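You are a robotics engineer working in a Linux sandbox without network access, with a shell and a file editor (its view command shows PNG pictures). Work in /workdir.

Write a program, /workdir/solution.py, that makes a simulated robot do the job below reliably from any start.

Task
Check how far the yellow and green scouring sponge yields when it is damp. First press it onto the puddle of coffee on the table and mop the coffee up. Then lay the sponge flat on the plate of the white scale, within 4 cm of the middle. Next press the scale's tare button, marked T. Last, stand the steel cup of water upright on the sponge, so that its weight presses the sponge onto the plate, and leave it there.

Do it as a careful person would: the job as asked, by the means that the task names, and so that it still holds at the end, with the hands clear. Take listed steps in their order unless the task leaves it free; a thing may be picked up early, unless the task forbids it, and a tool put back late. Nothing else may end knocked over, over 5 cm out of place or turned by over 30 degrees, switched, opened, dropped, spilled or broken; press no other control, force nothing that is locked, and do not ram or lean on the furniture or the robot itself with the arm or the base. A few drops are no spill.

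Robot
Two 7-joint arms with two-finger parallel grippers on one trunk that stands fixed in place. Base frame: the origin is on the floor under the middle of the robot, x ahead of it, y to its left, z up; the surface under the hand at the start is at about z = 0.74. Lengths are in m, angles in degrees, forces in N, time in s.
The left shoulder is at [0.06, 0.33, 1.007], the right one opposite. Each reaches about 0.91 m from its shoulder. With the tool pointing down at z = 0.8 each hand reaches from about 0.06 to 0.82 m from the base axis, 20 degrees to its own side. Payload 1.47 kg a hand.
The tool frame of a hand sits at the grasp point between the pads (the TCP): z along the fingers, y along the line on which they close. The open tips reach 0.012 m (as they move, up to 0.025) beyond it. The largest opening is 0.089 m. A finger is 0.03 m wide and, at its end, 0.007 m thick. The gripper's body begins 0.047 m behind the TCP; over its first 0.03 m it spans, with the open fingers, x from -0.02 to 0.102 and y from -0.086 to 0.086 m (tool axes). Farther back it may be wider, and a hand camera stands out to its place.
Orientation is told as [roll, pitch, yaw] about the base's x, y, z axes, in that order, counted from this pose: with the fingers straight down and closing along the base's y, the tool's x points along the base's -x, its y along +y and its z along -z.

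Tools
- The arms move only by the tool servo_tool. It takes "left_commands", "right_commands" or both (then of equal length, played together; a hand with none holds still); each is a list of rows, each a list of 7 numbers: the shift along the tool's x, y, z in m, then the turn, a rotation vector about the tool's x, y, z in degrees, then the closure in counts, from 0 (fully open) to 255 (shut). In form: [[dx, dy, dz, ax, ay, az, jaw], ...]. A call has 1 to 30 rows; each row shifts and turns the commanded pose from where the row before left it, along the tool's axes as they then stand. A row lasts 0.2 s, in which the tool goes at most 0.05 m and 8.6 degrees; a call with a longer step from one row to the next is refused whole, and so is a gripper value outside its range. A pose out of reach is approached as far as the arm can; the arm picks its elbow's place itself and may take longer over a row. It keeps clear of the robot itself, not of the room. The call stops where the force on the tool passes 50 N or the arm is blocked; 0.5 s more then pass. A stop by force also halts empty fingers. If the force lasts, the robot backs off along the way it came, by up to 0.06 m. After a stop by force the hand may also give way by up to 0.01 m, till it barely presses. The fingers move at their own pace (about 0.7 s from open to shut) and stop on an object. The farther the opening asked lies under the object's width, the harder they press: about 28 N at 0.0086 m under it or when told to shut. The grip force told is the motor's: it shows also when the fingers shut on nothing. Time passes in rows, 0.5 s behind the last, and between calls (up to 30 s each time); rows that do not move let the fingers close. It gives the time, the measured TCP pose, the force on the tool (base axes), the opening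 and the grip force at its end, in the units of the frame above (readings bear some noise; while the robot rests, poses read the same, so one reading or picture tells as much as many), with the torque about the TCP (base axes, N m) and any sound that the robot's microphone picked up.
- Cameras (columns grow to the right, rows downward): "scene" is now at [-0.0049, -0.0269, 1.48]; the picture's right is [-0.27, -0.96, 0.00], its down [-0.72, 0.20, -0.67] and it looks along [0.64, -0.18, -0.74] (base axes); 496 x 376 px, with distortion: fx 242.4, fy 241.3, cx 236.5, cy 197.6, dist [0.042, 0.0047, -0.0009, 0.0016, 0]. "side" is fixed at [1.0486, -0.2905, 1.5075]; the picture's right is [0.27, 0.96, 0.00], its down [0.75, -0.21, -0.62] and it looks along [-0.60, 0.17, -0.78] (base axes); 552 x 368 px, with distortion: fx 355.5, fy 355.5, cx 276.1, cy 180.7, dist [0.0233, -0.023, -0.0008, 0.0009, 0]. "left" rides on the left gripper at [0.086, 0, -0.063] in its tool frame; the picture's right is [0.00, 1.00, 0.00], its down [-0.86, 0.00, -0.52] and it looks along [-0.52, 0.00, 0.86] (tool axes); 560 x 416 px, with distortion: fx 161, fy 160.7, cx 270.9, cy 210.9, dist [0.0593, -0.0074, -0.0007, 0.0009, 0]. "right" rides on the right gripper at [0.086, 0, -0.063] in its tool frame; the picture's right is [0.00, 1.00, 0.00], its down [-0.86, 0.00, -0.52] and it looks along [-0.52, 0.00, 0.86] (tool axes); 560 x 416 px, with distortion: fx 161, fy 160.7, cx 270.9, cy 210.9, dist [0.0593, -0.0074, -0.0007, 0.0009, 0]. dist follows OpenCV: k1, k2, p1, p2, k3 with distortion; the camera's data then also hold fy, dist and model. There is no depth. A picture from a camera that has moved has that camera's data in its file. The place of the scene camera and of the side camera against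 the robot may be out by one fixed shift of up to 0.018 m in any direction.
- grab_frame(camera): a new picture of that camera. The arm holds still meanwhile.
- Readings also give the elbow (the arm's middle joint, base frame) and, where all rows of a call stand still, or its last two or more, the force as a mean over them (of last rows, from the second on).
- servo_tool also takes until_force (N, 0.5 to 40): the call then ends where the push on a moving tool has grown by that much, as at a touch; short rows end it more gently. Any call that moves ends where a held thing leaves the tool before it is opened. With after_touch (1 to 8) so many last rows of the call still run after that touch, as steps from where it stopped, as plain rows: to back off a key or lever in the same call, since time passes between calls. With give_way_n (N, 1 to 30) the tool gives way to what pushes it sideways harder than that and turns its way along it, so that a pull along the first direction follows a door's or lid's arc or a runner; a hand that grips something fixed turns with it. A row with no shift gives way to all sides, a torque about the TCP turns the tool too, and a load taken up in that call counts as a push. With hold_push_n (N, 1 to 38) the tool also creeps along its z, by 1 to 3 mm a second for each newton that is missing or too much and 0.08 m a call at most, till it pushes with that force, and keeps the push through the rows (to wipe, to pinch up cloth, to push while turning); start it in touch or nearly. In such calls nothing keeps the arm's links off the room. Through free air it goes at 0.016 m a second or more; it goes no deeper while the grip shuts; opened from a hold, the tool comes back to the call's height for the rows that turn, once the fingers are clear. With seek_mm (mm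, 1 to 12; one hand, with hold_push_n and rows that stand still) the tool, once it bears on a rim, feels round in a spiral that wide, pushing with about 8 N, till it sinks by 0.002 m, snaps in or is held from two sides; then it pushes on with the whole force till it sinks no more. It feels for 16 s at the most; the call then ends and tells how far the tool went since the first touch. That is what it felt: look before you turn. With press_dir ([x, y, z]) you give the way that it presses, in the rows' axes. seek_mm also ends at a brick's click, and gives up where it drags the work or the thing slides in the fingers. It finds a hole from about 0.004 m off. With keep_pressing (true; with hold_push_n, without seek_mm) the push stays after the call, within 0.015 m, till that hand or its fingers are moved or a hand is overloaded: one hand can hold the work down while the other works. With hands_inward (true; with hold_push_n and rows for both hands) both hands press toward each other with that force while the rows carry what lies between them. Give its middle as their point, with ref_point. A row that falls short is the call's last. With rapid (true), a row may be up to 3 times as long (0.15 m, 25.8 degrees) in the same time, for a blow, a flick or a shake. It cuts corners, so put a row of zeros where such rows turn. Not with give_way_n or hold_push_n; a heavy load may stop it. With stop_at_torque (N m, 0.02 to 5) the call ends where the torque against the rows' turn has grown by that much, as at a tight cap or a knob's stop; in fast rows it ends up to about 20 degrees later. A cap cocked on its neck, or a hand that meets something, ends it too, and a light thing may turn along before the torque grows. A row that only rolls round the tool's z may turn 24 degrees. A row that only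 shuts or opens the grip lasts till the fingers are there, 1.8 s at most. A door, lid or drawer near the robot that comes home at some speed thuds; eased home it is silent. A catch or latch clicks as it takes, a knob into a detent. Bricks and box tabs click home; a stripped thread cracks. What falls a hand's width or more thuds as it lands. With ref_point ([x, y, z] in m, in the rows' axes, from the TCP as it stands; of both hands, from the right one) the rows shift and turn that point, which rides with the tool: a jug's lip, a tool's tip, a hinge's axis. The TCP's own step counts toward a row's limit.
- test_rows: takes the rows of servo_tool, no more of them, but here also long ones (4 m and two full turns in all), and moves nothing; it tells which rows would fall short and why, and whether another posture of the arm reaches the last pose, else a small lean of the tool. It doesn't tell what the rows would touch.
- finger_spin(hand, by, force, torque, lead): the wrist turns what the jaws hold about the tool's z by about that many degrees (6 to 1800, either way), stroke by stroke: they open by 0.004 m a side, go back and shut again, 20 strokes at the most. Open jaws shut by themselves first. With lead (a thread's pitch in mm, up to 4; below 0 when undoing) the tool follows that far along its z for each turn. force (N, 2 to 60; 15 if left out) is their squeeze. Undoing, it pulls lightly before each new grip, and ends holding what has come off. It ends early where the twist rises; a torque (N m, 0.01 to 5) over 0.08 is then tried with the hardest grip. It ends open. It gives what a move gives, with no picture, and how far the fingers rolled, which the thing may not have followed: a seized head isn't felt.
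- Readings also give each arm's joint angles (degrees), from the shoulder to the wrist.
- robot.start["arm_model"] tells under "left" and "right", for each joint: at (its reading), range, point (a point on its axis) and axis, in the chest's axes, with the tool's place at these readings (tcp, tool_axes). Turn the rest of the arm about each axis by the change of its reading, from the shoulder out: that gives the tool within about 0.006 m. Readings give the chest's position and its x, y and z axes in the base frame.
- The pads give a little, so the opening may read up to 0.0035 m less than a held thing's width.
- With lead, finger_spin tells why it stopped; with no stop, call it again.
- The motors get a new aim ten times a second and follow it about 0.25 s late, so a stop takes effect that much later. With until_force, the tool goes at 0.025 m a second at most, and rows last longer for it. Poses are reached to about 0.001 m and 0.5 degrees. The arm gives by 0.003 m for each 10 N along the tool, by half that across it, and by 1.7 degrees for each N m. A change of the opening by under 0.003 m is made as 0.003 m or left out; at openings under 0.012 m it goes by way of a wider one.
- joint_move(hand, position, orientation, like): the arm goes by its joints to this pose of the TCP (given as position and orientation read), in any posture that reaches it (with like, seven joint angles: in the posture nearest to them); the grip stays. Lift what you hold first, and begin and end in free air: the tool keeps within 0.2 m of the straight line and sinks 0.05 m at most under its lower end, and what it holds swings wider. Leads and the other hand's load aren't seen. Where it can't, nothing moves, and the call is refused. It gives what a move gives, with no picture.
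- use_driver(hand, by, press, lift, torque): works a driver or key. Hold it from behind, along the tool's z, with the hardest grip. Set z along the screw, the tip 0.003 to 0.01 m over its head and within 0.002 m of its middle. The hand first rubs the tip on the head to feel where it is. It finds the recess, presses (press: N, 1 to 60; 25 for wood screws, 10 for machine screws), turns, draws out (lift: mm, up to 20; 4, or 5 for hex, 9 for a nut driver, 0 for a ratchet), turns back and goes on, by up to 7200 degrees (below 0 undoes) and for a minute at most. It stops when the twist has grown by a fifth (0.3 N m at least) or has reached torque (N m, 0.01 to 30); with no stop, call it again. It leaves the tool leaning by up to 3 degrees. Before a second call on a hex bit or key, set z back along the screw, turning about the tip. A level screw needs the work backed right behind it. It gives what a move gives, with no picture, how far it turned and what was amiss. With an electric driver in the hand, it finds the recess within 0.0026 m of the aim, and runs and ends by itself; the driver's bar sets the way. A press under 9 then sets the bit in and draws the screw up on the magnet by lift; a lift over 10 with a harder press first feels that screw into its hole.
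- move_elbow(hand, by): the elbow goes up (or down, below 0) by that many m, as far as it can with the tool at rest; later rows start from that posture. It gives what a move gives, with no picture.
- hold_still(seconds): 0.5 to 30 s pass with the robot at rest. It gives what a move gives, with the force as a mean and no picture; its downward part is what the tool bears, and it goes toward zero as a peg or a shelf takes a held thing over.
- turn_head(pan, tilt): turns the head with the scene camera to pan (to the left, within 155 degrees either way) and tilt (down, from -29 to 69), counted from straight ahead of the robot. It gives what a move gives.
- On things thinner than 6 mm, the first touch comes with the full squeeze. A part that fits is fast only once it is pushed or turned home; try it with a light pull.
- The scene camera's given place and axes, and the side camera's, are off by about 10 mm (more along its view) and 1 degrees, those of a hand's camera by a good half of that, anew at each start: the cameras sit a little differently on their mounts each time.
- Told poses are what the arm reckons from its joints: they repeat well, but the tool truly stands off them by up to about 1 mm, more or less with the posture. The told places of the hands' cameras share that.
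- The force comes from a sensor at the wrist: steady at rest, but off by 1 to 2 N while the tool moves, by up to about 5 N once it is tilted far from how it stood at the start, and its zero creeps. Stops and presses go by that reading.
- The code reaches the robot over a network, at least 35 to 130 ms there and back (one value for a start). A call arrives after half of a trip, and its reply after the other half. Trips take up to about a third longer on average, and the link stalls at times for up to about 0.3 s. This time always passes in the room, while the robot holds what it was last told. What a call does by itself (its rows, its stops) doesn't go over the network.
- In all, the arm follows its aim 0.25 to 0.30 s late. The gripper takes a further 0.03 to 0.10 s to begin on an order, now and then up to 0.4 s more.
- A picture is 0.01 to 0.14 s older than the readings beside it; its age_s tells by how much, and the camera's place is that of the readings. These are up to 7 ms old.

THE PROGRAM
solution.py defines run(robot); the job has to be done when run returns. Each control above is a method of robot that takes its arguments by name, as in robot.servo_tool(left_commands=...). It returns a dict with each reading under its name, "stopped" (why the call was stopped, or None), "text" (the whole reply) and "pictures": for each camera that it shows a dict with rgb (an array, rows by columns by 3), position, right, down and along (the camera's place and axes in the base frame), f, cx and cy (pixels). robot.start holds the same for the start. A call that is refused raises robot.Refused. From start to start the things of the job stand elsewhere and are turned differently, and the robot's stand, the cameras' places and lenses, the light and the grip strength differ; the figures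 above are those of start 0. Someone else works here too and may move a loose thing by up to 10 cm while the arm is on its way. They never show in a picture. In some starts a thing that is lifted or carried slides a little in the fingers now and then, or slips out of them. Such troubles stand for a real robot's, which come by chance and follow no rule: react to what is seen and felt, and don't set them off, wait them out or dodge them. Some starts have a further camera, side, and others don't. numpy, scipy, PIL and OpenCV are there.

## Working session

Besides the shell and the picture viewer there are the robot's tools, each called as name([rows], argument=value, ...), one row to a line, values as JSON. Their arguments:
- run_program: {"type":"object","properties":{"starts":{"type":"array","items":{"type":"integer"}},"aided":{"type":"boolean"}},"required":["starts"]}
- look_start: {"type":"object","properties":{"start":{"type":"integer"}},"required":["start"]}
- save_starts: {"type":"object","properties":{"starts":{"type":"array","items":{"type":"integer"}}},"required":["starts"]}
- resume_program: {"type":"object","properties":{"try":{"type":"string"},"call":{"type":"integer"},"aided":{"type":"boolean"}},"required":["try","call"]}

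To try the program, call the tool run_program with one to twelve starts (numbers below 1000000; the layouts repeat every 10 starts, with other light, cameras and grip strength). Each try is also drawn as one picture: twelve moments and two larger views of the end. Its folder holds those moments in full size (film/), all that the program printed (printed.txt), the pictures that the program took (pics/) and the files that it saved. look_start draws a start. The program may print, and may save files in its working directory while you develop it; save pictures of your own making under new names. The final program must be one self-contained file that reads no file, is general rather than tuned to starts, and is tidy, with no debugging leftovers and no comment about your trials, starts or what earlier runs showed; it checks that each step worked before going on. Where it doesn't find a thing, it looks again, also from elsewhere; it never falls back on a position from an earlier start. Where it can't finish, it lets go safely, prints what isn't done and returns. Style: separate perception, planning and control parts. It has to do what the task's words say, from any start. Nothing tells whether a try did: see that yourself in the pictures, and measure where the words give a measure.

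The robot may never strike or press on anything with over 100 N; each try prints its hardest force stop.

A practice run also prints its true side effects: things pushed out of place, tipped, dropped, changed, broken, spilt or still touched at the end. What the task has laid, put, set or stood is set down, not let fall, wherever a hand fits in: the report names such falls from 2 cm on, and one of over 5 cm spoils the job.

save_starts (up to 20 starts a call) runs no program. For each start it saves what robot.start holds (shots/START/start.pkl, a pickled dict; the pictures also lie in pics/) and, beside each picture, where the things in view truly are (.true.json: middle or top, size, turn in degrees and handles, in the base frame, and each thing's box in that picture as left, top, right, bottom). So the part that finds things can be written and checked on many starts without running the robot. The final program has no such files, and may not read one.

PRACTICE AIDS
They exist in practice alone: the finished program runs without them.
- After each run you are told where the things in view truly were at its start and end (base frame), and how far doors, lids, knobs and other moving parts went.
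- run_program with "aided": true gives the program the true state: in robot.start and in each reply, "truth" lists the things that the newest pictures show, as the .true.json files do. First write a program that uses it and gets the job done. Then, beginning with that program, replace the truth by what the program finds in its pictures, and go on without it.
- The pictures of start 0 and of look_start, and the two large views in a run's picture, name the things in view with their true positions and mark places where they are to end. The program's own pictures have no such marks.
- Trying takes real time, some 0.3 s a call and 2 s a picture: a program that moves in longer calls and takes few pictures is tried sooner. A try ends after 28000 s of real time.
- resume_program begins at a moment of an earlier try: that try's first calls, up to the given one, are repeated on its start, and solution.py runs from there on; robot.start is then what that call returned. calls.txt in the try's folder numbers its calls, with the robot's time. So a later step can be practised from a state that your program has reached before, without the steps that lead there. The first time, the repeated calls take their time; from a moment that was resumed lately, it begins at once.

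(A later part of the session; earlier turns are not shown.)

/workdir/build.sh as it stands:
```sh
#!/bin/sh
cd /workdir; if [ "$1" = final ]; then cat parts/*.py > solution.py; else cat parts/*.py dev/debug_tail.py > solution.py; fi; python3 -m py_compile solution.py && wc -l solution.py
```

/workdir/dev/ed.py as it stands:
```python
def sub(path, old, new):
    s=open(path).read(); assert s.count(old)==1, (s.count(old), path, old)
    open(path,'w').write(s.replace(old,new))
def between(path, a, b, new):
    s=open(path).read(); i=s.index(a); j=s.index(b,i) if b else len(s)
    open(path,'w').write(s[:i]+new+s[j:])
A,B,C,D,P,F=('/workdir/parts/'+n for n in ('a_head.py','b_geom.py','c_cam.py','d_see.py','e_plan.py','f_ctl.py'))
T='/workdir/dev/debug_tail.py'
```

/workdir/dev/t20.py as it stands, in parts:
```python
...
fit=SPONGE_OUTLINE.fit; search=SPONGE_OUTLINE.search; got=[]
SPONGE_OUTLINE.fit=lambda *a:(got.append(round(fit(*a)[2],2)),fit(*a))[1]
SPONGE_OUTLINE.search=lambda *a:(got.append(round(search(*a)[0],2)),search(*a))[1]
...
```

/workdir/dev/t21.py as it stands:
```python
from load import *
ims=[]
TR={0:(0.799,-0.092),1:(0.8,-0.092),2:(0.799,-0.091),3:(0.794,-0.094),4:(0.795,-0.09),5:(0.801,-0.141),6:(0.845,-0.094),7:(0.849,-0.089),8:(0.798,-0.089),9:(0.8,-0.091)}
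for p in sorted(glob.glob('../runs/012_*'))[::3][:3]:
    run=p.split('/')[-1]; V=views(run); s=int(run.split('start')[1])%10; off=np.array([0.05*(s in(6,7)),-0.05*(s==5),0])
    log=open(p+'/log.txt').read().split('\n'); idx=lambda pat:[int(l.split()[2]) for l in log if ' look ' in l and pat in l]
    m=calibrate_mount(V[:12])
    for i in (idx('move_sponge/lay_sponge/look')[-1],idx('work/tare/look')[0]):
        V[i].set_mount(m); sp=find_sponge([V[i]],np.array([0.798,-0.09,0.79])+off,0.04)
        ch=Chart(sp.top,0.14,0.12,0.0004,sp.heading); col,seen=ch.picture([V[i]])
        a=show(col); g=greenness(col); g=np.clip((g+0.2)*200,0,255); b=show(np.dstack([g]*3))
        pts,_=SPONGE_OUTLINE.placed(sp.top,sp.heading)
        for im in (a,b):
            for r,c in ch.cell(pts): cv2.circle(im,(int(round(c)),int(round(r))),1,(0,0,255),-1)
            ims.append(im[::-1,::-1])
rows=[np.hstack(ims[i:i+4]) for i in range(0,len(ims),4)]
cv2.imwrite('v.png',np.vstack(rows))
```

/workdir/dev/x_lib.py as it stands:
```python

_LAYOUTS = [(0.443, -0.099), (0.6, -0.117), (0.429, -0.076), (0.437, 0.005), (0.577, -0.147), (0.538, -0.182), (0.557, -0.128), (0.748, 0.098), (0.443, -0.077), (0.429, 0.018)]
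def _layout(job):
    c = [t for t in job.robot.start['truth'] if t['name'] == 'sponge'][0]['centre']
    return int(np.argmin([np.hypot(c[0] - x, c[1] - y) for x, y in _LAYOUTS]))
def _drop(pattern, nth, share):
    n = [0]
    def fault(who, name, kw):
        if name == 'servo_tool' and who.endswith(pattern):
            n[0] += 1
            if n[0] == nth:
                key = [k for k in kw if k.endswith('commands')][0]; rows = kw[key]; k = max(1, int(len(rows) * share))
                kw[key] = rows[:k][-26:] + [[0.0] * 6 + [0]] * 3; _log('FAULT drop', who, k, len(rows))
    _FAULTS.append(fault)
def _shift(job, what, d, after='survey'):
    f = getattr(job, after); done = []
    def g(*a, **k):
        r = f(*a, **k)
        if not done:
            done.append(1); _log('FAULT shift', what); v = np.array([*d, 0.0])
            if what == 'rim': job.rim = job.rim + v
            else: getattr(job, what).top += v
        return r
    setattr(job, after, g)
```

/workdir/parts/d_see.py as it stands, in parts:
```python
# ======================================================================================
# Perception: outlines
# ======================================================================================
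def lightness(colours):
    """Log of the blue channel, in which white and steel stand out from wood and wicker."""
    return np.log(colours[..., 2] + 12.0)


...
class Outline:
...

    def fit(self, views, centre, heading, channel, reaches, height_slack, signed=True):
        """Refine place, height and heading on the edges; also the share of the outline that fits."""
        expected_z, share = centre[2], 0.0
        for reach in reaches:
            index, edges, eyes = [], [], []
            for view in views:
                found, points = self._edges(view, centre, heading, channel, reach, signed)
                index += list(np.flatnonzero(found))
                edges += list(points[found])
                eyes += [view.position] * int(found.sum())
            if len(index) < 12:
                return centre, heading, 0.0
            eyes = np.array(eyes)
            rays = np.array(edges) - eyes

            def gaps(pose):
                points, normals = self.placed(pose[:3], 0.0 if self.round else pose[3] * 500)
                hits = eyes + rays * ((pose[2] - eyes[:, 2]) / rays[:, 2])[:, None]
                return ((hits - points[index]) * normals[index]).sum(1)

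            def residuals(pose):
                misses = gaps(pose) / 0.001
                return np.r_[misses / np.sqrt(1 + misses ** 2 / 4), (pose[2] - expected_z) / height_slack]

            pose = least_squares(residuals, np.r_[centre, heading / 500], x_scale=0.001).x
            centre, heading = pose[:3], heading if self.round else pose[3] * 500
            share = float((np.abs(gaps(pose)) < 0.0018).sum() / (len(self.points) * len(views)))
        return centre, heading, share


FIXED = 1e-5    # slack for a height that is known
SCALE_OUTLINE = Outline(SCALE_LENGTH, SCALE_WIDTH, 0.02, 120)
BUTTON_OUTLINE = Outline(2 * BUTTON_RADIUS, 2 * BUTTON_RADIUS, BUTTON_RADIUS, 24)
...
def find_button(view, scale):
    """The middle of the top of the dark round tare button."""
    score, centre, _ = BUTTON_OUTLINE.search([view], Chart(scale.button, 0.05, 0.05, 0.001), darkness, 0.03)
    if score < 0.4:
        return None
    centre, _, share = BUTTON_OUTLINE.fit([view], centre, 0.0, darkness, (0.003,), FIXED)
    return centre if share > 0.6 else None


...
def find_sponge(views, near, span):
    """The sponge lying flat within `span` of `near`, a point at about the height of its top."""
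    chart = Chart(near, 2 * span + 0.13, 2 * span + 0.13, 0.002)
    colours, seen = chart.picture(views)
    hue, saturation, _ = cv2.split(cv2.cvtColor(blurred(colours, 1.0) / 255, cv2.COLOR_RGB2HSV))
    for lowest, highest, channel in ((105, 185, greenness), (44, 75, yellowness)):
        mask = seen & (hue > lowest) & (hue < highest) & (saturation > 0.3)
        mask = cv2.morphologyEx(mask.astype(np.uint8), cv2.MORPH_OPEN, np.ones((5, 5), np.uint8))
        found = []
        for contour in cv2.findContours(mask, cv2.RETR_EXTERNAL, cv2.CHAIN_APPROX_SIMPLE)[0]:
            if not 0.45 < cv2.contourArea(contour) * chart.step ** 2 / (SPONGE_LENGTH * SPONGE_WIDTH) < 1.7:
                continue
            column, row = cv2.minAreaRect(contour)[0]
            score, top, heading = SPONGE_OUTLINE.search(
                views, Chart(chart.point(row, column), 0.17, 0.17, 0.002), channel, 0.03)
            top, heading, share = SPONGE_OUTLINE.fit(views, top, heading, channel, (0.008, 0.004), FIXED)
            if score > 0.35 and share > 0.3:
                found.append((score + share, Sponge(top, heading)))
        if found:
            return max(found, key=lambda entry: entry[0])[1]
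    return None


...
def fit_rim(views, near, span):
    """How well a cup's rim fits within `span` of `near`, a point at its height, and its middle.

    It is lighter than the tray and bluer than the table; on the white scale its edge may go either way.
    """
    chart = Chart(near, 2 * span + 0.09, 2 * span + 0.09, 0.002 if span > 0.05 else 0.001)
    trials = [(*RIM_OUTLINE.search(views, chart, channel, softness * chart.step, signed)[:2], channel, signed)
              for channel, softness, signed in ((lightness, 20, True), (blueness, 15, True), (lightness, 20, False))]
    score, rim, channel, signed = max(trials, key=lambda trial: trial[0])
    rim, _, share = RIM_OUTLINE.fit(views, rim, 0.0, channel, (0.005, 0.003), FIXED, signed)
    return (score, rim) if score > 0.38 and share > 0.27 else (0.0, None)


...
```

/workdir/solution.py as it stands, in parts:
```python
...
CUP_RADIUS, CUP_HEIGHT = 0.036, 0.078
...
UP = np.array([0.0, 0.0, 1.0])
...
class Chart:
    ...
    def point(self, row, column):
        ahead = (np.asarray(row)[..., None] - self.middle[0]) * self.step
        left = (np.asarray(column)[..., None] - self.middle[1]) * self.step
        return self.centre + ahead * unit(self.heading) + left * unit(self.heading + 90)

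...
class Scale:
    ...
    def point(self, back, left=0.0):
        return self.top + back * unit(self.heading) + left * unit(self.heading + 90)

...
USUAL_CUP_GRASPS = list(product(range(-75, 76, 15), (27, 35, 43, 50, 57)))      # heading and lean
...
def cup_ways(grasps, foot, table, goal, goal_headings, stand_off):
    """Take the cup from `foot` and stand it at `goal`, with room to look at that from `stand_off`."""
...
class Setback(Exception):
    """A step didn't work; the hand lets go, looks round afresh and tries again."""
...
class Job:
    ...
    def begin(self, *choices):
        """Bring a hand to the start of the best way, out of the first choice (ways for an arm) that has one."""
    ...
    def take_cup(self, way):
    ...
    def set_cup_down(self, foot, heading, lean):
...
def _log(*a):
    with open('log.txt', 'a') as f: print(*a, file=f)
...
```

View /workdir/dev/v.png

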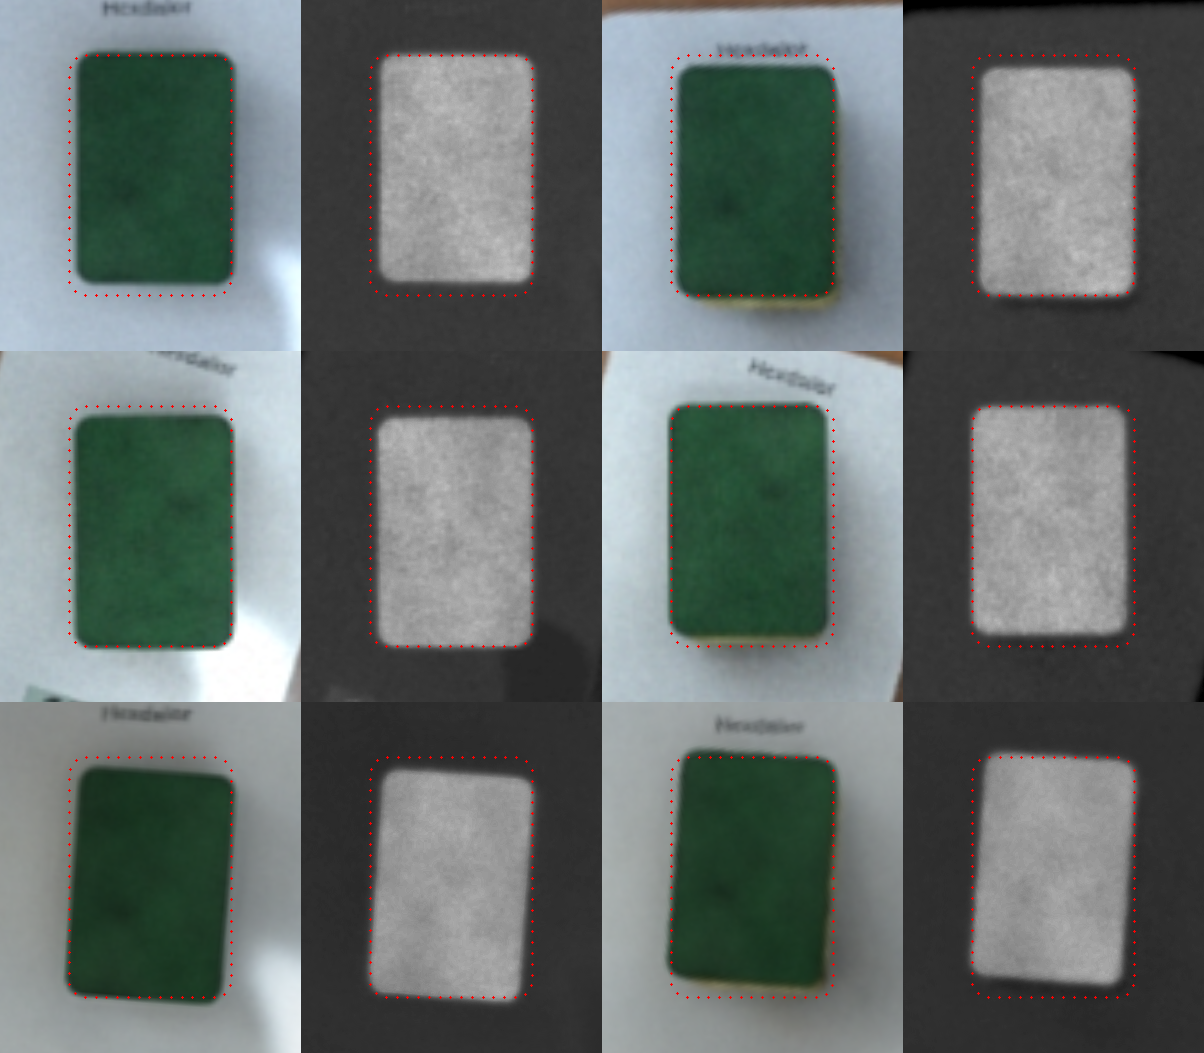

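```bash
cd /workdir/dev && cat > e6.py <<'EOF'
from ed import *
sub(D,'''    def fit(self, views, centre, heading, channel, reaches, height_slack, signed=True):
        """Refine place, height and heading on the edges; also the share of the outline that fits."""
        expected_z, share = centre[2], 0.0
''','''    def fit(self, views, centre, heading, channel, reaches, height_slack=FIXED, size_slack=FIXED, signed=True):
        """Refine place, height and heading on the edges; also the share of the outline that fits.

        `size_slack` allows for blur, which moves all edges of a dark thing on a light ground inward.
        """
        expected_z, swell, share = centre[2], 0.0, 0.0
''')
sub(D,'''return ((hits - points[index]) * normals[index]).sum(1)
''','''return ((hits - points[index]) * normals[index]).sum(1) - pose[4]
''')
sub(D,'''                return np.r_[misses / np.sqrt(1 + misses ** 2 / 4), (pose[2] - expected_z) / height_slack]

            pose = least_squares(residuals, np.r_[centre, heading / 500], x_scale=0.001).x
            centre, heading = pose[:3], heading if self.round else pose[3] * 500
''','''                return np.r_[misses / np.sqrt(1 + misses ** 2 / 4),
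                             (pose[2] - expected_z) / height_slack, pose[4] / size_slack]

            pose = least_squares(residuals, np.r_[centre, heading / 500, swell], x_scale=0.001).x
            centre, heading, swell = pose[:3], heading if self.round else pose[3] * 500, pose[4]
''')
sub(D,'''FIXED = 1e-5    # slack for a height that is known
''','')
sub(D,'''# Perception: outlines
# ======================================================================================
''','''# Perception: outlines
# ======================================================================================
FIXED = 1e-5    # the slack of a measure that is known


''')
sub(D,"darkness, (0.003,), FIXED)","darkness, (0.003,))")
sub(D,"channel, (0.008, 0.004), FIXED)","channel, (0.008, 0.005), size_slack=0.001)")
sub(D,"channel, (0.005, 0.003), FIXED, signed)","channel, (0.005, 0.003), signed=signed)")
EOF
python3 e6.py && sed -i 's/SPONGE_OUTLINE.fit=lambda \*a:(got.append(round(fit(\*a)\[2\],2)),fit(\*a))\[1\]/SPONGE_OUTLINE.fit=lambda *a,**k:(got.append(round(fit(*a,**k)[2],2)),fit(*a,**k))[1]/' t20.py && python3 t20.py && python3 t21.py; cat t18.py t19.py
```

```text
012_start20 [ 0.6 -1.1] -2 [0.77, 1.0] [0.74, 0.93] True | [-0.9 -1.7] -2 [0.77, 1.0] [0.74, 0.88] True |
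012_start21 [0.1 0.5] -2 [0.78, 1.0] [0.76, 0.99] True | [-0.9  0.2] -2 [0.79, 1.0] [0.76, 0.97] True |
012_start22 [0.8 1.3] 17 [0.74, 1.0] [0.71, 0.92] True | [-0.8  0.7] 18 [0.75, 1.0] [0.72, 0.93] True |
012_start23 [-0.4  1.3] 17 [0.78, 1.0] [0.75, 0.93] True | [-2.3  0.3] 17 [0.76, 1.0] [0.74, 0.99] True |
012_start24 [-1.8  0.8] -2 [0.77, 1.0] [0.75, 0.92] True | [-3.4  0. ] -2 [0.77, 1.0] [0.74, 0.97] True |
012_start25 [ 0.9 -1.6] 14 [0.78, 1.0] [0.76, 0.97] True | [-1.1 -1.8] 14 [0.78, 1.0] [0.75, 0.94] True |
012_start26 [2.  1.4] -2 [0.74, 1.0] [0.72, 0.89] True | [-0.9  0.2] -3 [0.73, 1.0] [0.7, 0.93] True |
012_start27 [1.2 0.7] -3 [0.82, 1.0] [0.78, 0.99] True | [0.2 0.5] -3 [0.81, 1.0] [0.78, 0.97] True |
012_start28 [-0.8 -0.1] -2 [0.77, 1.0] [0.74, 0.97] True | [-3. -1.] -2 [0.77, 1.0] [0.74, 0.96] True |
012_start29 [ 0.4 -0. ] 17 [0.73, 1.0] [0.71, 0.89] True | [-0.8 -1. ] 17 [0.73, 1.0] [0.71, 0.88] True |
from load import *
rng=np.random.default_rng(int(sys.argv[1]))
def degrade(V):
    gain=rng.choice([0.62,0.8,1.15,1.3])*(1+rng.uniform(-0.1,0.1,3)); sig=rng.choice([0.3,0.8,1.1]); noise=rng.choice([2,4,6])
    for v in V: v.rgb=np.clip(cv2.GaussianBlur(v.rgb.astype(np.float32),(0,0),sig)*gain+rng.normal(0,noise,v.rgb.shape),0,255).astype(np.uint8)
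    return f'g{gain.round(2)} s{sig} n{noise}'
L=[(0.443, -0.099), (0.6, -0.117), (0.429, -0.076), (0.437, 0.005), (0.577, -0.147), (0.538, -0.182), (0.557, -0.128), (0.748, 0.098), (0.443, -0.077), (0.429, 0.018)]
for p in sorted(glob.glob(f'../runs/{sys.argv[2]}_*')):
    run=p.split('/')[-1]; V=views(run); s=int(run.split('start')[1])%10; off=np.array([0.05*(s in(6,7)),-0.05*(s==5),0]); opens=[v.open.copy() for v in V]
    log=open(p+'/log.txt').read().split('\n'); idx=lambda pat:[int(l.split()[2]) for l in log if ' look ' in l and pat in l]
    tag=degrade(V) if sys.argv[1]!='0' else ''; bad=[]
    def chk(name,r,t,tol):
        if r is None or level_distance(r,t)>tol: bad.append(f'{name}:{None if r is None else round(level_distance(r,t)*1000)}')
    S=V[:5]; m=calibrate_mount(S)
    if m is None: bad.append('mount')
    else: [v.set_mount(m) for v in S]
    T=Scale(np.array([0.78,-0.09,0.758])+off,0.0); W=at_height(WORK_AREA,0.74)
    sc=find_scale(S,W+0.018*UP,0.32,0.02); chk('scale',sc and sc.plate,T.plate,0.007)
    sp=locate_sponge(S,0.74,T); chk('sponge',sp and sp.top,L[s],0.008)
    chk('cup',locate_cup(S,0.74,T),np.array([0.8,-0.3,0])+off,0.008)
    r=locate_cup(S,0.74,T); r is not None and abs(r[2]-0.826)>0.002 and bad.append('cupz')
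    c=find_coffee(S,W,WORK_SPAN); chk('coffee',None if c is None else c.mean(0),np.array([0.574,0.032,0])+off,0.008)
    K=find_kettle(S,W,WORK_SPAN,T); chk('kettle',K[0] if len(K) else None,np.array([0.607,-0.371,0])+off,0.015)
    h=round(heading_of(K[-3,:3]-K[0,:3])) if len(K) else None
    for i in idx('take_sponge') + idx('sink_onto/grasp_by_sight')[:3]:
        r=find_sponge([V[i]],at_height(L[s],0.772),0.04); chk(f'sp{i}',r and r.top,L[s],0.007)
    if c is not None:
        r=find_coffee([V[idx('mop/look_past')[-1]]],c.mean(0),0.1,known=c)
        if r is None or len(r)>5: bad.append(f'left:{None if r is None else len(r)}')
    for i in idx('lay_sponge/look_past')+idx('work/tare/look')[:1]:
        r=find_scale([V[i]],T.top,0.11,heading=0.0); chk(f'sc{i}',r and r.plate,T.plate,0.007)
    r=find_sponge([V[idx('move_sponge/lay_sponge/look')[-1]]],T.plate+0.032*UP,0.05); chk('laid',r and r.top,T.plate,0.012)
    if r is not None and not sponge_in_place(V[idx('stand_cup/look_past_cup')[0]],r): bad.append('peek')
    chk('button',find_button(V[idx('work/tare/look')[1]],T),T.button,0.004)
    d=count_digits(V[idx('tare/shows_zero')[0]],T); d!=1 and bad.append(f'zero:{d}')
    d=count_digits(V[idx('work/tare/look')[1]],T); d!=2 and bad.append(f'17g:{d}')
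    for i in idx('sink_onto/grasp_by_sight')[3:6]: chk(f'cup{i}',find_cup(V[i],np.array([0.8,-0.3,0.826])+off),np.array([0.8,-0.3,0])+off,0.005)
    for i in idx('look_past_cup')[:2]:
        v=V[i]; v.open[:]=255; v._hide_tool_part(box_corners((-0.02, 0.03), (-0.06, 0.06), (-0.055, -0.046))); x=measure_slide(v,v.tool.position-rim_to_tcp(v.tool.axes)); x>0.005 and bad.append(f'slide:{x:.3f}')
    chk('stood',find_cup(V[idx('work/confirm_cup/look')[0]],T.plate+0.11*UP),T.plate,0.013)
    print(run,tag,'handle',h,bad,flush=True)
from load import *
ims=[]
for p in sorted(glob.glob('../runs/012_*')):
    run=p.split('/')[-1]; V=views(run); s=int(run.split('start')[1])%10; off=np.array([0.05*(s in(6,7)),-0.05*(s==5),0])
    log=open(p+'/log.txt').read().split('\n'); idx=lambda pat:[int(l.split()[2]) for l in log if ' look ' in l and pat in l]
    sp=find_sponge([V[idx('move_sponge/lay_sponge/look')[-1]]],np.array([0.798,-0.09,0.79])+off,0.05); view=V[idx('stand_cup/look_past_cup')[0]]
    points, normals = SPONGE_OUTLINE.placed(sp.top, sp.heading)
    (inside, outside), seen = view.sample([points - 0.006 * normals, points + 0.006 * normals])
    c = (lightness(outside) - lightness(inside))[seen.all(0)]; print(run,len(c),(c>0.3).mean().round(2),np.sort(c)[:4].round(2))
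    if s in (0,2,6,7,9,3):
        im=show(view.rgb,view.open>0); im=cv2.resize(im[130:330,150:400],None,fx=2,fy=2)
        for q in np.vstack([points - 0.006 * normals, points + 0.006 * normals]): cv2.circle(im,tuple(np.round((view.project(q)[0]-(150,130))*2).astype(int)),1,(0,255,255),-1)
        ims.append(im)
cv2.imwrite('v.png',mont(ims,3,450,360))
```

View /workdir/dev/v.png

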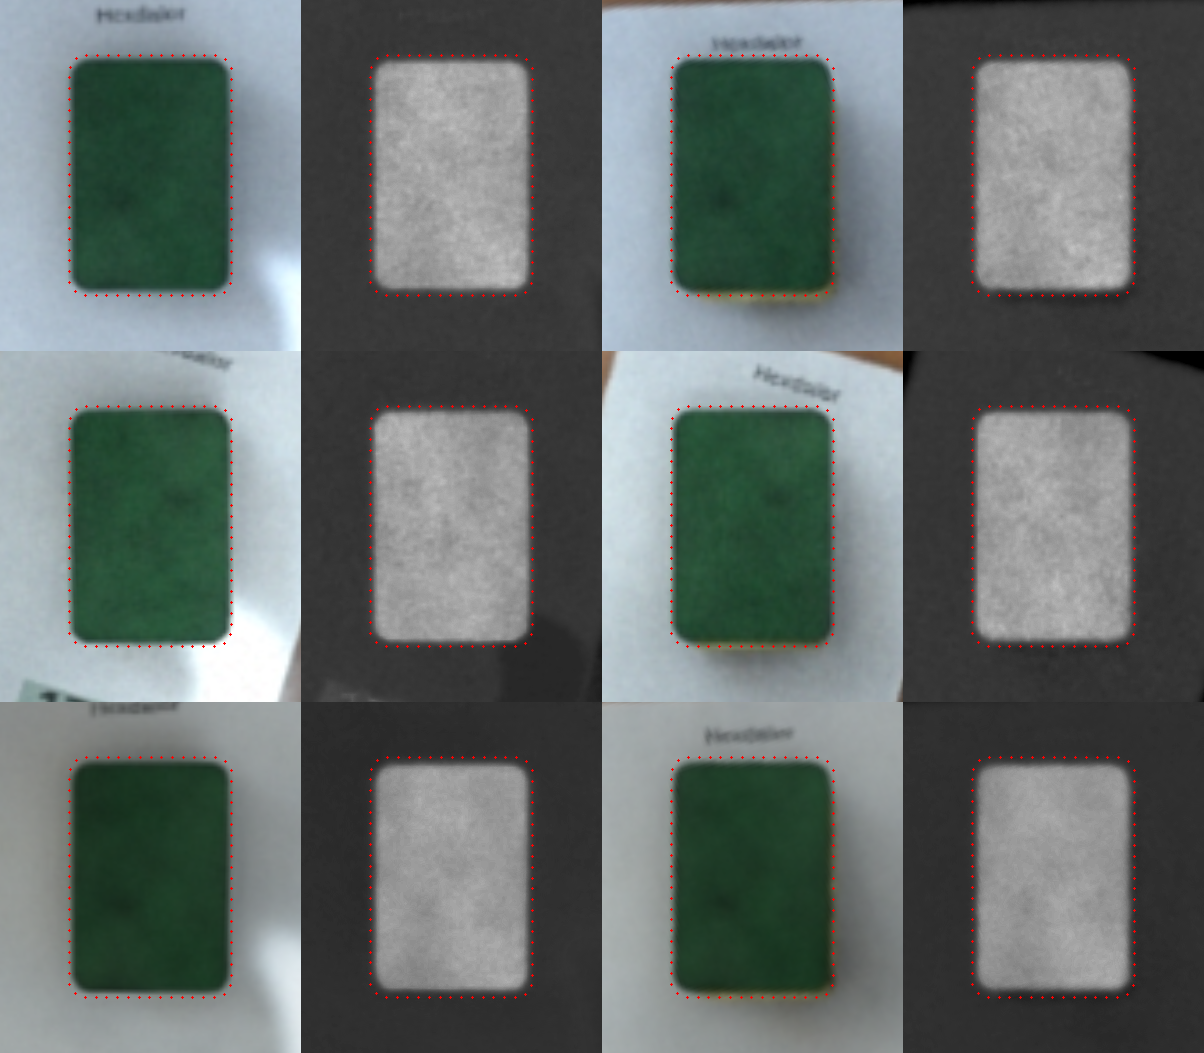

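```bash
cd /workdir/dev && (python3 t18.py 3 012 > /tmp/a.txt 2>&1 & python3 t18.py 7 012 > /tmp/b.txt 2>&1; wait); cat /tmp/a.txt /tmp/b.txt; python3 t19.py; cat x_f1.py x_after.py
```

```text
012_start20 g[1.23 1.38 1.32] s0.3 n2 handle 160 []
012_start21 g[0.58 0.61 0.6 ] s0.8 n6 handle 156 []
012_start22 g[0.56 0.65 0.66] s0.8 n4 handle 160 []
012_start23 g[1.23 1.22 1.21] s0.8 n4 handle 156 []
012_start24 g[1.2  1.33 1.25] s0.8 n6 handle 160 []
012_start25 g[1.05 1.05 1.22] s1.1 n4 handle 164 ['17g:None']
012_start26 g[1.04 1.08 1.23] s1.1 n6 handle 164 []
012_start27 g[0.79 0.75 0.76] s0.3 n4 handle 150 ['peek']
012_start28 g[1.26 1.17 1.14] s0.8 n2 handle 160 []
012_start29 g[1.16 1.1  1.13] s0.3 n4 handle 160 []
012_start20 g[1.4  1.37 1.23] s0.8 n2 handle 160 []
012_start21 g[0.73 0.79 0.78] s0.3 n2 handle 160 []
012_start22 g[1.31 1.29 1.4 ] s0.3 n4 handle 160 []
012_start23 g[1.36 1.36 1.29] s0.3 n2 handle 160 []
012_start24 g[0.6  0.64 0.6 ] s0.3 n6 handle 160 []
012_start25 g[1.16 1.26 1.15] s1.1 n2 handle 160 ['17g:None']
012_start26 g[1.18 1.2  1.42] s0.8 n6 handle 160 []
012_start27 g[0.79 0.81 0.8 ] s0.8 n2 handle 160 ['peek']
012_start28 g[0.56 0.59 0.6 ] s0.3 n2 handle 160 []
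012_start29 g[1.35 1.18 1.19] s1.1 n4 handle 160 []
012_start20 27 1.0 [0.96 0.99 1.   1.01]
012_start21 26 1.0 [1.02 1.03 1.03 1.03]
012_start22 26 1.0 [1.05 1.06 1.08 1.08]
012_start23 36 1.0 [1.03 1.03 1.04 1.06]
012_start24 23 1.0 [1.03 1.04 1.07 1.09]
012_start25 26 1.0 [0.93 1.   1.03 1.06]
012_start26 31 1.0 [1.04 1.05 1.06 1.08]
012_start27 8 1.0 [1.08 1.1  1.12 1.13]
012_start28 27 1.0 [1.01 1.02 1.03 1.03]
012_start29 26 1.0 [1.03 1.05 1.08 1.1 ]
def _before(job):
    L = _layout(job)
    if L == 0: _drop('mop/go', 1, 0.95); _drop('carry_cup/go', 1, 0.35)
    if L == 1: _drop('lay_sponge/go', 1, 0.8); _drop('carry_cup/go', 1, 0.5)
    if L == 2: _drop('lay_sponge/go', 2, 0.3); _drop('carry_cup/go', 1, 0.65)
    if L == 3: _shift(job, 'sponge', (0.05, -0.06)); _shift(job, 'rim', (0.03, 0.04), 'tare'); _drop('carry_cup/go', 2, 0.9)
    if L == 4: _shift(job, 'scale', (-0.03, 0.06)); _shift(job, 'sponge', (0.008, -0.009), 'tare'); _drop('carry_cup/go', 1, 0.85)
    if L == 7:
        f = job.planner; calls = []
        def planner(hand):
            p = f(hand)
            if hand.side == 'right' and not job.mopped: p.choose = lambda ways: None
            return p
        job.planner = planner

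def _after(job):
    _log('=== survey with cup on sponge'); job.survey(); _log('   stood', job.cup_stood, _fmt(job.rim), _fmt(job.sponge))
    home = job.cup_home
    _log('=== to table'); job.cup_home = at_height(job.coffee.mean(0), job.table); job.clear_scale(); job.survey(); _log('   rim', _fmt(job.rim))
    _log('=== again'); job.run()
    _log('=== to tray'); job.cup_home = home; job.tared = False; job.survey(); job.cup_home = home; job.run()
```

```bash
cd /workdir && cat > dev/x_f2.py <<'EOF'

def _before(job):
    global mopping_strokes
    L = _layout(job)
    if L == 0: _shift(job, 'sponge', (-0.006, 0.012), 'tare')
    if L == 1: _shift(job, 'sponge', (0.004, -0.021), 'tare')
    if L == 2:
        f = job.stand_cup; done = []
        def g():
            if done: return f()
            done.append(1); _log('FAULT cup on panel'); goal = job.scale.point(-0.074, 0.005)
            way = job.begin(lambda arm: cup_ways(USUAL_CUP_GRASPS, job.rim - CUP_HEIGHT * UP, job.table, goal, (0, 20, 40), 0.0))
            job.take_cup(way); job.set_cup_down(goal, way.headings[1], way.lean); raise Setback('injected')
        job.stand_cup = g
    if L == 3:
        f = job.begin; done = []
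        def g(*c):
            if done: return f(*c)
            done.append(1); _log('FAULT skew'); return f(c[2])
        job.begin = g
    if L == 4:
        f = mopping_strokes; n = [0]
        def mopping_strokes(c, h):
            n[0] += 1
            if n[0] == 2: _log('FAULT mop miss'); c = c[:1] * 0 + c.mean(0) + np.array([0.075, 0.0, 0])
            return f(c, h)
EOF
./build.sh && cat dev/x_lib.py dev/x_f2.py >> solution.py && python3 -m py_compile solution.py && cat dev/lg.sh
```

```text
1466 solution.py
#!/bin/sh
# lg.sh run pattern before after
sed -e 's/ q \[[^]]*\]//' -e 's/stopped in row \([0-9]*\) (right hand): the force on the tool changed.*/FORCE@\1/' -e 's/ [a-z_]*\/\([a-z_]*\/[a-z_]*\) / \1 /' /workdir/runs/$1/log.txt | grep -B$3 -A$4 -- "$2" | cut -c1-${5:-190}
```

run_program(starts=[10,11,12,13,14,17], aided=true)

```text
start 10: the program ran to its end; ended at 134 s after 82 calls; force stops 0; side effects: none; picture: runs/014_start10/film.png
truly, at the start (base frame, m): sponge middle [0.443, -0.099, 0.756]; packing scale pan top [0.798, -0.09, 0.758], turned -90.0 degrees; packing scale tare button middle [0.694, -0.145, 0.759], slid to -0.0 (shut 0.0, open 0.002); steel cup middle [0.8, -0.3, 0.787], turned -90.0 degrees; white kettle lid middle [0.603, -0.37, 0.963], turned to -0.0 degrees (shut 0.0, open 82.0); white kettle middle [0.577, -0.36, 0.862], turned 160.0 degrees; white kettle switch middle [0.588, -0.261, 0.786], turned to 0.0 degrees (shut 0.0, open 14.0); kettle base middle [0.607, -0.371, 0.759], turned 160.0 degrees; polishing pad middle [0.79, 0.08, 0.757], turned -90.0 degrees; wicker tray middle [0.67, -0.365, 0.767], turned -90.0 degrees; packing scale middle [0.78, -0.09, 0.749], turned -90.0 degrees
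truly, at the end (base frame, m): sponge middle [0.797, -0.089, 0.774]; packing scale pan top [0.798, -0.09, 0.758], turned -90.0 degrees; packing scale tare button middle [0.694, -0.145, 0.759], slid to -0.0 (shut 0.0, open 0.002); steel cup middle [0.799, -0.087, 0.829], turned -60.0 degrees; white kettle lid middle [0.603, -0.37, 0.963], turned to -0.0 degrees (shut 0.0, open 82.0); white kettle switch middle [0.588, -0.261, 0.786], turned to 0.0 degrees (shut 0.0, open 14.0); white kettle middle [0.577, -0.36, 0.862], turned 160.0 degrees
truly, parts that move: packing scale tare button slides from 0 (shut) to 2 (open) mm: -0 at the start, -0 to 1.5 on the way, -0 at the end; white kettle lid turns from 0 (shut) to 82 (open) degrees: -0 at the start, -0 to -0 on the way, -0 at the end; white kettle switch turns from 0 (shut) to 14 (open) degrees: 0 at the start, 0 to 0 on the way, 0 at the end
All done.

start 11: the program ran to its end; ended at 192 s after 112 calls; force stops 0; side effects: none; picture: runs/014_start11/film.png
truly, at the start (base frame, m): sponge middle [0.6, -0.117, 0.756]; packing scale pan top [0.798, -0.09, 0.758], turned -90.0 degrees; packing scale tare button middle [0.694, -0.145, 0.759], slid to -0.0 (shut 0.0, open 0.002); steel cup middle [0.8, -0.3, 0.787], turned -90.0 degrees; white kettle lid middle [0.603, -0.37, 0.963], turned to -0.0 degrees (shut 0.0, open 82.0); white kettle middle [0.577, -0.36, 0.862], turned 160.0 degrees; white kettle switch middle [0.588, -0.261, 0.786], turned to 0.0 degrees (shut 0.0, open 14.0); kettle base middle [0.607, -0.371, 0.759], turned 160.0 degrees; wicker tray middle [0.67, -0.365, 0.767], turned -90.0 degrees; kettle base cord middle [0.698, -0.498, 0.824]; polishing pad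 middle [0.79, 0.08, 0.757], turned -90.0 degrees; kettle base plug middle [0.75, -0.538, 0.93], turned -180.0 degrees
truly, at the end (base frame, m): sponge middle [0.796, -0.09, 0.774]; packing scale pan top [0.798, -0.09, 0.758], turned -90.0 degrees; packing scale tare button middle [0.694, -0.145, 0.759], slid to -0.0 (shut 0.0, open 0.002); steel cup middle [0.795, -0.089, 0.829], turned -42.0 degrees; white kettle lid middle [0.603, -0.37, 0.963], turned to -0.0 degrees (shut 0.0, open 82.0); white kettle switch middle [0.588, -0.261, 0.786], turned to 0.0 degrees (shut 0.0, open 14.0); white kettle middle [0.577, -0.36, 0.862], turned 160.0 degrees
truly, parts that move: packing scale tare button slides from 0 (shut) to 2 (open) mm: -0 at the start, -0 to 2 on the way, -0 at the end; white kettle lid turns from 0 (shut) to 82 (open) degrees: -0 at the start, -0 to -0 on the way, -0 at the end; white kettle switch turns from 0 (shut) to 14 (open) degrees: 0 at the start, 0 to 0 on the way, 0 at the end
Setback: the sponge isn't where it was
All done.

start 12: the program ran to its end; ended at 275 s after 156 calls; force stops 0; side effects: none; picture: runs/014_start12/film.png
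truly, at the start (base frame, m): sponge middle [0.429, -0.076, 0.756]; packing scale pan top [0.798, -0.09, 0.758], turned -90.0 degrees; packing scale tare button middle [0.694, -0.145, 0.759], slid to -0.0 (shut 0.0, open 0.002); steel cup middle [0.8, -0.3, 0.787], turned -90.0 degrees; white kettle lid middle [0.603, -0.371, 0.963], turned to -0.0 degrees (shut 0.0, open 82.0); white kettle middle [0.577, -0.361, 0.862], turned 160.0 degrees; white kettle switch middle [0.588, -0.262, 0.786], turned to 0.0 degrees (shut 0.0, open 14.0); kettle base middle [0.607, -0.371, 0.759], turned 160.0 degrees; wicker tray middle [0.67, -0.365, 0.767], turned -90.0 degrees; kettle base cord middle [0.698, -0.499, 0.824]; polishing pad middle [0.79, 0.08, 0.757], turned -90.0 degrees; kettle base plug middle [0.75, -0.538, 0.93], turned 180.0 degrees
truly, at the end (base frame, m): sponge middle [0.796, -0.091, 0.774]; packing scale pan top [0.798, -0.09, 0.758], turned -90.0 degrees; packing scale tare button middle [0.694, -0.145, 0.759], slid to -0.0 (shut 0.0, open 0.002); steel cup middle [0.795, -0.092, 0.829], turned -60.0 degrees; white kettle lid middle [0.603, -0.371, 0.963], turned to -0.0 degrees (shut 0.0, open 82.0); white kettle switch middle [0.588, -0.262, 0.786], turned to 0.0 degrees (shut 0.0, open 14.0); white kettle middle [0.577, -0.361, 0.862], turned 160.0 degrees
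truly, parts that move: packing scale tare button slides from 0 (shut) to 2 (open) mm: -0 at the start, -0 to 1.5 on the way, -0 at the end; white kettle lid turns from 0 (shut) to 82 (open) degrees: -0 at the start, -0 to -0 on the way, -0 at the end; white kettle switch turns from 0 (shut) to 14 (open) degrees: 0 at the start, 0 to 0 on the way, 0 at the end
Setback: injected
All done.

start 13: the program ran to its end; ended at 169 s after 97 calls; force stops 0; side effects: none; picture: runs/014_start13/film.png
truly, at the start (base frame, m): sponge middle [0.437, 0.005, 0.756]; packing scale pan top [0.798, -0.09, 0.758], turned -90.0 degrees; packing scale tare button middle [0.694, -0.145, 0.759], slid to -0.0 (shut 0.0, open 0.002); steel cup middle [0.8, -0.3, 0.787], turned -90.0 degrees; white kettle lid middle [0.603, -0.371, 0.963], turned to -0.0 degrees (shut 0.0, open 82.0); white kettle middle [0.577, -0.361, 0.862], turned 160.0 degrees; polishing pad middle [0.79, 0.08, 0.757], turned -90.0 degrees; white kettle switch middle [0.588, -0.262, 0.786], turned to 0.0 degrees (shut 0.0, open 14.0); kettle base middle [0.607, -0.371, 0.759], turned 160.0 degrees; packing scale middle [0.78, -0.09, 0.749], turned -90.0 degrees; wicker tray middle [0.67, -0.365, 0.767], turned -90.0 degrees
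truly, at the end (base frame, m): sponge middle [0.796, -0.091, 0.774]; packing scale pan top [0.798, -0.09, 0.758], turned -90.0 degrees; packing scale tare button middle [0.694, -0.145, 0.759], slid to -0.0 (shut 0.0, open 0.002); steel cup middle [0.794, -0.089, 0.829], turned -41.0 degrees; white kettle lid middle [0.603, -0.371, 0.963], turned to -0.0 degrees (shut 0.0, open 82.0); white kettle switch middle [0.588, -0.262, 0.786], turned to 0.0 degrees (shut 0.0, open 14.0); white kettle middle [0.577, -0.361, 0.862], turned 160.0 degrees
truly, parts that move: packing scale tare button slides from 0 (shut) to 2 (open) mm: -0 at the start, -0 to 1.5 on the way, -0 at the end; white kettle lid turns from 0 (shut) to 82 (open) degrees: -0 at the start, -0 to -0 on the way, -0 at the end; white kettle switch turns from 0 (shut) to 14 (open) degrees: 0 at the start, 0 to 0 on the way, 0 at the end
All done.

start 14: the program ran to its end; ended at 155 s after 89 calls; force stops 0; side effects: none; picture: runs/014_start14/film.png
truly, at the start (base frame, m): sponge middle [0.577, -0.147, 0.756]; packing scale pan top [0.798, -0.09, 0.758], turned -90.0 degrees; packing scale tare button middle [0.694, -0.145, 0.759], slid to -0.0 (shut 0.0, open 0.002); steel cup middle [0.8, -0.3, 0.787], turned -90.0 degrees; white kettle lid middle [0.603, -0.371, 0.963], turned to -0.0 degrees (shut 0.0, open 82.0); white kettle middle [0.577, -0.361, 0.862], turned 160.0 degrees; white kettle switch middle [0.588, -0.262, 0.786], turned to 0.0 degrees (shut 0.0, open 14.0); kettle base middle [0.607, -0.371, 0.759], turned 160.0 degrees; wicker tray middle [0.67, -0.365, 0.767], turned -90.0 degrees; kettle base cord middle [0.698, -0.499, 0.824]; kettle base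 plug middle [0.75, -0.538, 0.93], turned 180.0 degrees
truly, at the end (base frame, m): sponge middle [0.795, -0.09, 0.774]; packing scale pan top [0.798, -0.09, 0.758], turned -90.0 degrees; packing scale tare button middle [0.694, -0.145, 0.759], slid to -0.0 (shut 0.0, open 0.002); steel cup middle [0.794, -0.091, 0.829], turned -58.0 degrees; white kettle lid middle [0.603, -0.371, 0.963], turned to -0.0 degrees (shut 0.0, open 82.0); white kettle switch middle [0.588, -0.262, 0.786], turned to 0.0 degrees (shut 0.0, open 14.0); white kettle middle [0.577, -0.361, 0.862], turned 160.0 degrees
truly, parts that move: packing scale tare button slides from 0 (shut) to 2 (open) mm: -0 at the start, -0 to 1.5 on the way, -0 at the end; white kettle lid turns from 0 (shut) to 82 (open) degrees: -0 at the start, -0 to -0 on the way, -0 at the end; white kettle switch turns from 0 (shut) to 14 (open) degrees: 0 at the start, 0 to 0 on the way, 0 at the end
All done.

start 17: the program ran to its end; ended at 133 s after 80 calls; force stops 0; side effects: none; picture: runs/014_start17/film.png
truly, at the start (base frame, m): sponge middle [0.748, 0.098, 0.756]; packing scale pan top [0.848, -0.09, 0.758], turned -90.0 degrees; packing scale tare button middle [0.744, -0.145, 0.759], slid to -0.0 (shut 0.0, open 0.002); steel cup middle [0.85, -0.3, 0.787], turned -90.0 degrees; white kettle lid middle [0.653, -0.371, 0.963], turned to -0.0 degrees (shut 0.0, open 82.0); white kettle middle [0.627, -0.361, 0.862], turned 160.0 degrees; white kettle switch middle [0.638, -0.262, 0.786], turned to 0.0 degrees (shut 0.0, open 14.0); kettle base middle [0.657, -0.371, 0.759], turned 160.0 degrees; wicker tray middle [0.72, -0.365, 0.767], turned -90.0 degrees; kettle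 base cord middle [0.748, -0.499, 0.824]; kettle base plug middle [0.8, -0.538, 0.93], turned 180.0 degrees
truly, at the end (base frame, m): sponge middle [0.847, -0.091, 0.774]; packing scale pan top [0.848, -0.09, 0.758], turned -90.0 degrees; packing scale tare button middle [0.744, -0.145, 0.759], slid to -0.0 (shut 0.0, open 0.002); steel cup middle [0.848, -0.094, 0.829], turned -39.0 degrees; white kettle lid middle [0.653, -0.371, 0.963], turned to -0.0 degrees (shut 0.0, open 82.0); white kettle switch middle [0.638, -0.262, 0.786], turned to 0.0 degrees (shut 0.0, open 14.0)
truly, parts that move: packing scale tare button slides from 0 (shut) to 2 (open) mm: -0 at the start, -0 to 1.4 on the way, -0 at the end; white kettle lid turns from 0 (shut) to 82 (open) degrees: -0 at the start, -0 to -0 on the way, -0 at the end; white kettle switch turns from 0 (shut) to 14 (open) degrees: 0 at the start, 0 to 0 on the way, 0 at the end
All done.
```

```bash
cd /workdir && for s in 10 11 12 13 14 17; do echo "== $s"; grep -E "FAULT|PRINT|way|sponge_in_place|measure_slide|count_digits|find_coffee|locate_cup|sound|hear" runs/014_start$s/log.txt | cut -c1-150; done; dev/lg.sh 014_start11 "PRINT Setback" 6 12 170
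```

```text
== 10
     find_coffee -> <1090>
     locate_cup -> [0.7998, -0.2947, 0.826]
     way (35, [7, 35, -2], [30.0, -11.0, 0.0, 151.0, -59.0, 15.0, 78.0])
     find_coffee -> []
     way (35, [16], [35.0, 22.0, -19.0, 112.0, 23.0, 12.0, -17.0])
51 servo g/tare/touch_down r t 91.2 p [0.6922, -0.1452, 0.7878] o [-0.2, 34.8, -163.7] F [0.0, 0.0, 1.8] w 0.0 g 22.6 q [20, 38, 0, 112, 27, -5, -24] 
     count_digits -> 1
FAULT shift sponge
     way (35, [-45, -11], [22.0, 45.0, -20.0, 70.0, -19.0, 47.0, 66.0])
     measure_slide -> -0.002
     measure_slide -> -0.004
     sponge_in_place -> False
     measure_slide -> -0.004
     count_digits -> 3
PRINT All done.
== 11
     find_coffee -> <1130>
     locate_cup -> [0.7976, -0.2978, 0.826]
     way (35, [-48, 0, -2], [42.0, 22.0, -10.0, 105.0, -39.0, 54.0, 105.0])
     find_coffee -> []
     way (35, [16], [36.0, 22.0, -19.0, 113.0, 23.0, 12.0, -17.0])
51 servo g/tare/touch_down r t 95.4 p [0.6912, -0.1449, 0.7862] o [-0.2, 35.2, -163.6] F [0.0, -0.4, 4.4] w 0.0 g 20.9 q [19, 38, 1, 112, 27, -6, -24]
     count_digits -> 1
FAULT shift sponge
     way (35, [-45, -13], [22.0, 44.0, -20.0, 72.0, -20.0, 47.0, 66.0])
     measure_slide -> -0.002
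     measure_slide -> -0.002
     sponge_in_place -> False
     measure_slide -> -0.002
PRINT Setback: the sponge isn't where it was
     locate_cup -> [0.7983, -0.3014, 0.826]
     way (35, [-60, -12], [27.0, 54.0, -33.0, 56.0, -7.0, 61.0, 73.0])
     measure_slide -> -0.002
     measure_slide -> -0.004
     sponge_in_place -> True
     count_digits -> 3
PRINT All done.
== 12
     find_coffee -> <1115>
     locate_cup -> [0.8005, -0.3001, 0.826]
     way (35, [101, 35, 18], [22.0, -1.0, -1.0, 135.0, 47.0, 50.0, -112.0])
     find_coffee -> []
     way (35, [16], [41.0, 23.0, -25.0, 112.0, 30.0, 13.0, -22.0])
51 servo work/tare/touch_down r t 97.5 p [0.6923, -0.1442, 0.7878] o [0.0, 35.2, -163.9] F [-0.6, 0.6, 2.4] w 0.0 g 22.3 q [23, 38, -1, 110, 43, -4, -
     count_digits -> 1
FAULT cup on panel
     way (35, [-60, 0], [27.0, 55.0, -33.0, 55.0, -7.0, 62.0, 72.0])
     measure_slide -> 0.000
PRINT Setback: injected
     locate_cup -> [0.7076, -0.0828, 0.836]
     way (35, [15, -60], [29.0, 26.0, -9.0, 102.0, -1.0, 18.0, 9.0])
     measure_slide -> -0.002
     locate_cup -> [0.7996, -0.3022, 0.826]
     way (35, [16], [41.0, 23.0, -25.0, 112.0, 30.0, 13.0, -22.0])
126 servo work/tare/touch_down r t 231.3 p [0.6917, -0.1439, 0.7876] o [0.0, 35.2, -163.6] F [-0.1, 0.3, 2.7] w 0.0 g 22.0 q [22, 38, 0, 110, 41, -4, 
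     count_digits -> 1
     way (35, [-60, -12], [27.0, 55.0, -33.0, 56.0, -7.0, 61.0, 72.0])
     measure_slide -> -0.002
     measure_slide -> -0.002
     sponge_in_place -> True
     count_digits -> 3
PRINT All done.
== 13
     find_coffee -> <1083>
     locate_cup -> [0.7991, -0.3012, 0.826]
FAULT skew
     way (35, [69, 35, 35], [60.0, -1.0, -19.0, 140.0, 58.0, 18.0, -80.0])
     find_coffee -> []
     way (35, [52, None, 18], [36.0, 19.0, 0.0, 117.0, 40.0, 13.0, -52.0])
     way (35, [16], [35.0, 22.0, -19.0, 112.0, 23.0, 12.0, -17.0])
68 servo work/tare/touch_down r t 127.1 p [0.692, -0.1451, 0.7877] o [0.0, 35.0, -163.8] F [0.3, -0.6, 2.5] w 0.0 g 22.3 q [20, 38, 0, 112, 29, -5, -2
     count_digits -> 1
     way (35, [-60, -12], [27.0, 55.0, -33.0, 56.0, -7.0, 61.0, 73.0])
     measure_slide -> 0.000
     measure_slide -> 0.000
     sponge_in_place -> True
     count_digits -> 3
PRINT All done.
== 14
     find_coffee -> <1146>
     locate_cup -> [0.7981, -0.2976, 0.826]
     way (35, [-97, 0, -2], [39.0, 36.0, -11.0, 80.0, -21.0, 86.0, 132.0])
FAULT mop miss
     find_coffee -> <892>
     find_coffee -> []
     way (35, [16], [42.0, 23.0, -25.0, 112.0, 30.0, 13.0, -22.0])
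60 servo work/tare/touch_down r t 113.8 p [0.6903, -0.1467, 0.787] o [0.0, 34.8, -163.3] F [0.3, 0.2, 2.5] w 0.0 g 22.4 q [22, 38, 0, 110, 41, -4, -36
     count_digits -> 1
     way (35, [-45, -12], [22.0, 44.0, -20.0, 71.0, -20.0, 47.0, 66.0])
     measure_slide -> 0.000
     measure_slide -> 0.000
     sponge_in_place -> True
     count_digits -> 3
PRINT All done.
== 17
     find_coffee -> <1162>
     locate_cup -> [0.8481, -0.2995, 0.826]
     way (35, [0, 33, -3], [39.0, 58.0, -6.0, 52.0, -22.0, 44.0, 50.0])
     find_coffee -> []
     way (35, [15], [32.0, 31.0, -18.0, 100.0, 24.0, 17.0, -16.0])
51 servo work/tare/touch_down r t 92.1 p [0.7419, -0.1453, 0.7885] o [0.4, 35.1, -164.2] F [-0.3, 0.5, 2.0] w 0.0 g 21.9 q [22, 44, -5, 99, 26, 1, -22
     count_digits -> 1
     way (35, [-45, 7], [9.0, 60.0, -1.0, 42.0, -31.0, 60.0, 65.0])
     measure_slide -> -0.002
     measure_slide -> -0.002
     sponge_in_place -> True
     count_digits -> 3
PRINT All done.
     measure_slide -> -0.002
     sponge_in_place -> False
69 servo carry_cup/go r t 121.3 p [0.6925, -0.0855, 0.8812] o [-0.1, 35.1, 166.6] F [0.4, 0.2, -1.7] w 0.0732 g 25.9 
70 look 19 look_past_cup/look sponge=[0.796, -0.09, 0.774] steel cup=[0.69, -0.086, 0.865]
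     measure_slide -> -0.002
     find_sponge -> [0.7936, -0.0892, 0.79] -1.5
PRINT Setback: the sponge isn't where it was
71 servo back_off/go r t 124.7 p [0.8016, -0.301, 0.8808] o [-0.1, 35.4, 134.8] F [0.3, -0.1, -1.4] w 0.0732 g 26.4 
72 hold_ touch_down/upward_force r t 125.8 p [0.8017, -0.3012, 0.8813] o [-0.1, 35.3, 134.8] F [0.1, 0.2, -1.6] w 0.0732 g 26.2 
73 servo back_off/touch_down r t 132.2 p [0.8028, -0.3013, 0.8041] o [-0.2, 35.3, 134.8] F [0.2, 0.1, 0.0] w 0.0732 g 26.0 FORCE@28
74 hold_ touch_down/upward_force r t 133.3 p [0.8018, -0.3011, 0.8041] o [-0.2, 35.3, 134.8] F [0.2, 0.0, 0.1] w 0.0732 g 26.2 
75 servo let_go/set_opening r t 134.4 p [0.8017, -0.3012, 0.8039] o [-0.1, 35.5, 135.1] F [0.1, 0.2, 0.4] w 0.0772 g 0.1 
76 servo let_go/set_opening r t 135.4 p [0.8017, -0.3012, 0.8039] o [-0.1, 35.5, 135.1] F [0.2, 0.2, 0.4] w 0.0888 g 0.0 
77 servo back_off/rise_to r t 137.7 p [0.8019, -0.3013, 0.9591] o [0.0, 35.3, 135.1] F [0.4, 0.0, 0.0] w 0.0888 g 0.1 
78 joint look_round/swing r t 139.8 p [0.4894, -0.0405, 1.1179] o [0.0, 29.1, -146.0] F [0.1, 0.3, -0.2] w 0.0888 g 0.1 
79 servo look_round/go r t 140.8 p [0.4496, -0.0502, 1.0837] o [0.0, 24.9, -150.0] F [0.0, 0.2, -0.3] w 0.0888 g 0.0 
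80 look 20 look_round/look sponge=[0.796, -0.09, 0.774] steel cup=[0.799, -0.301, 0.787]
81 servo look_round/go r t 143.2 p [0.6003, 0.0601, 1.0791] o [0.0, 29.9, -115.0] F [0.0, 0.1, 0.0] w 0.0888 g 0.0 
82 look 21 look_round/look sponge=[0.796, -0.09, 0.774] steel cup=[0.799, -0.301, 0.787]
```

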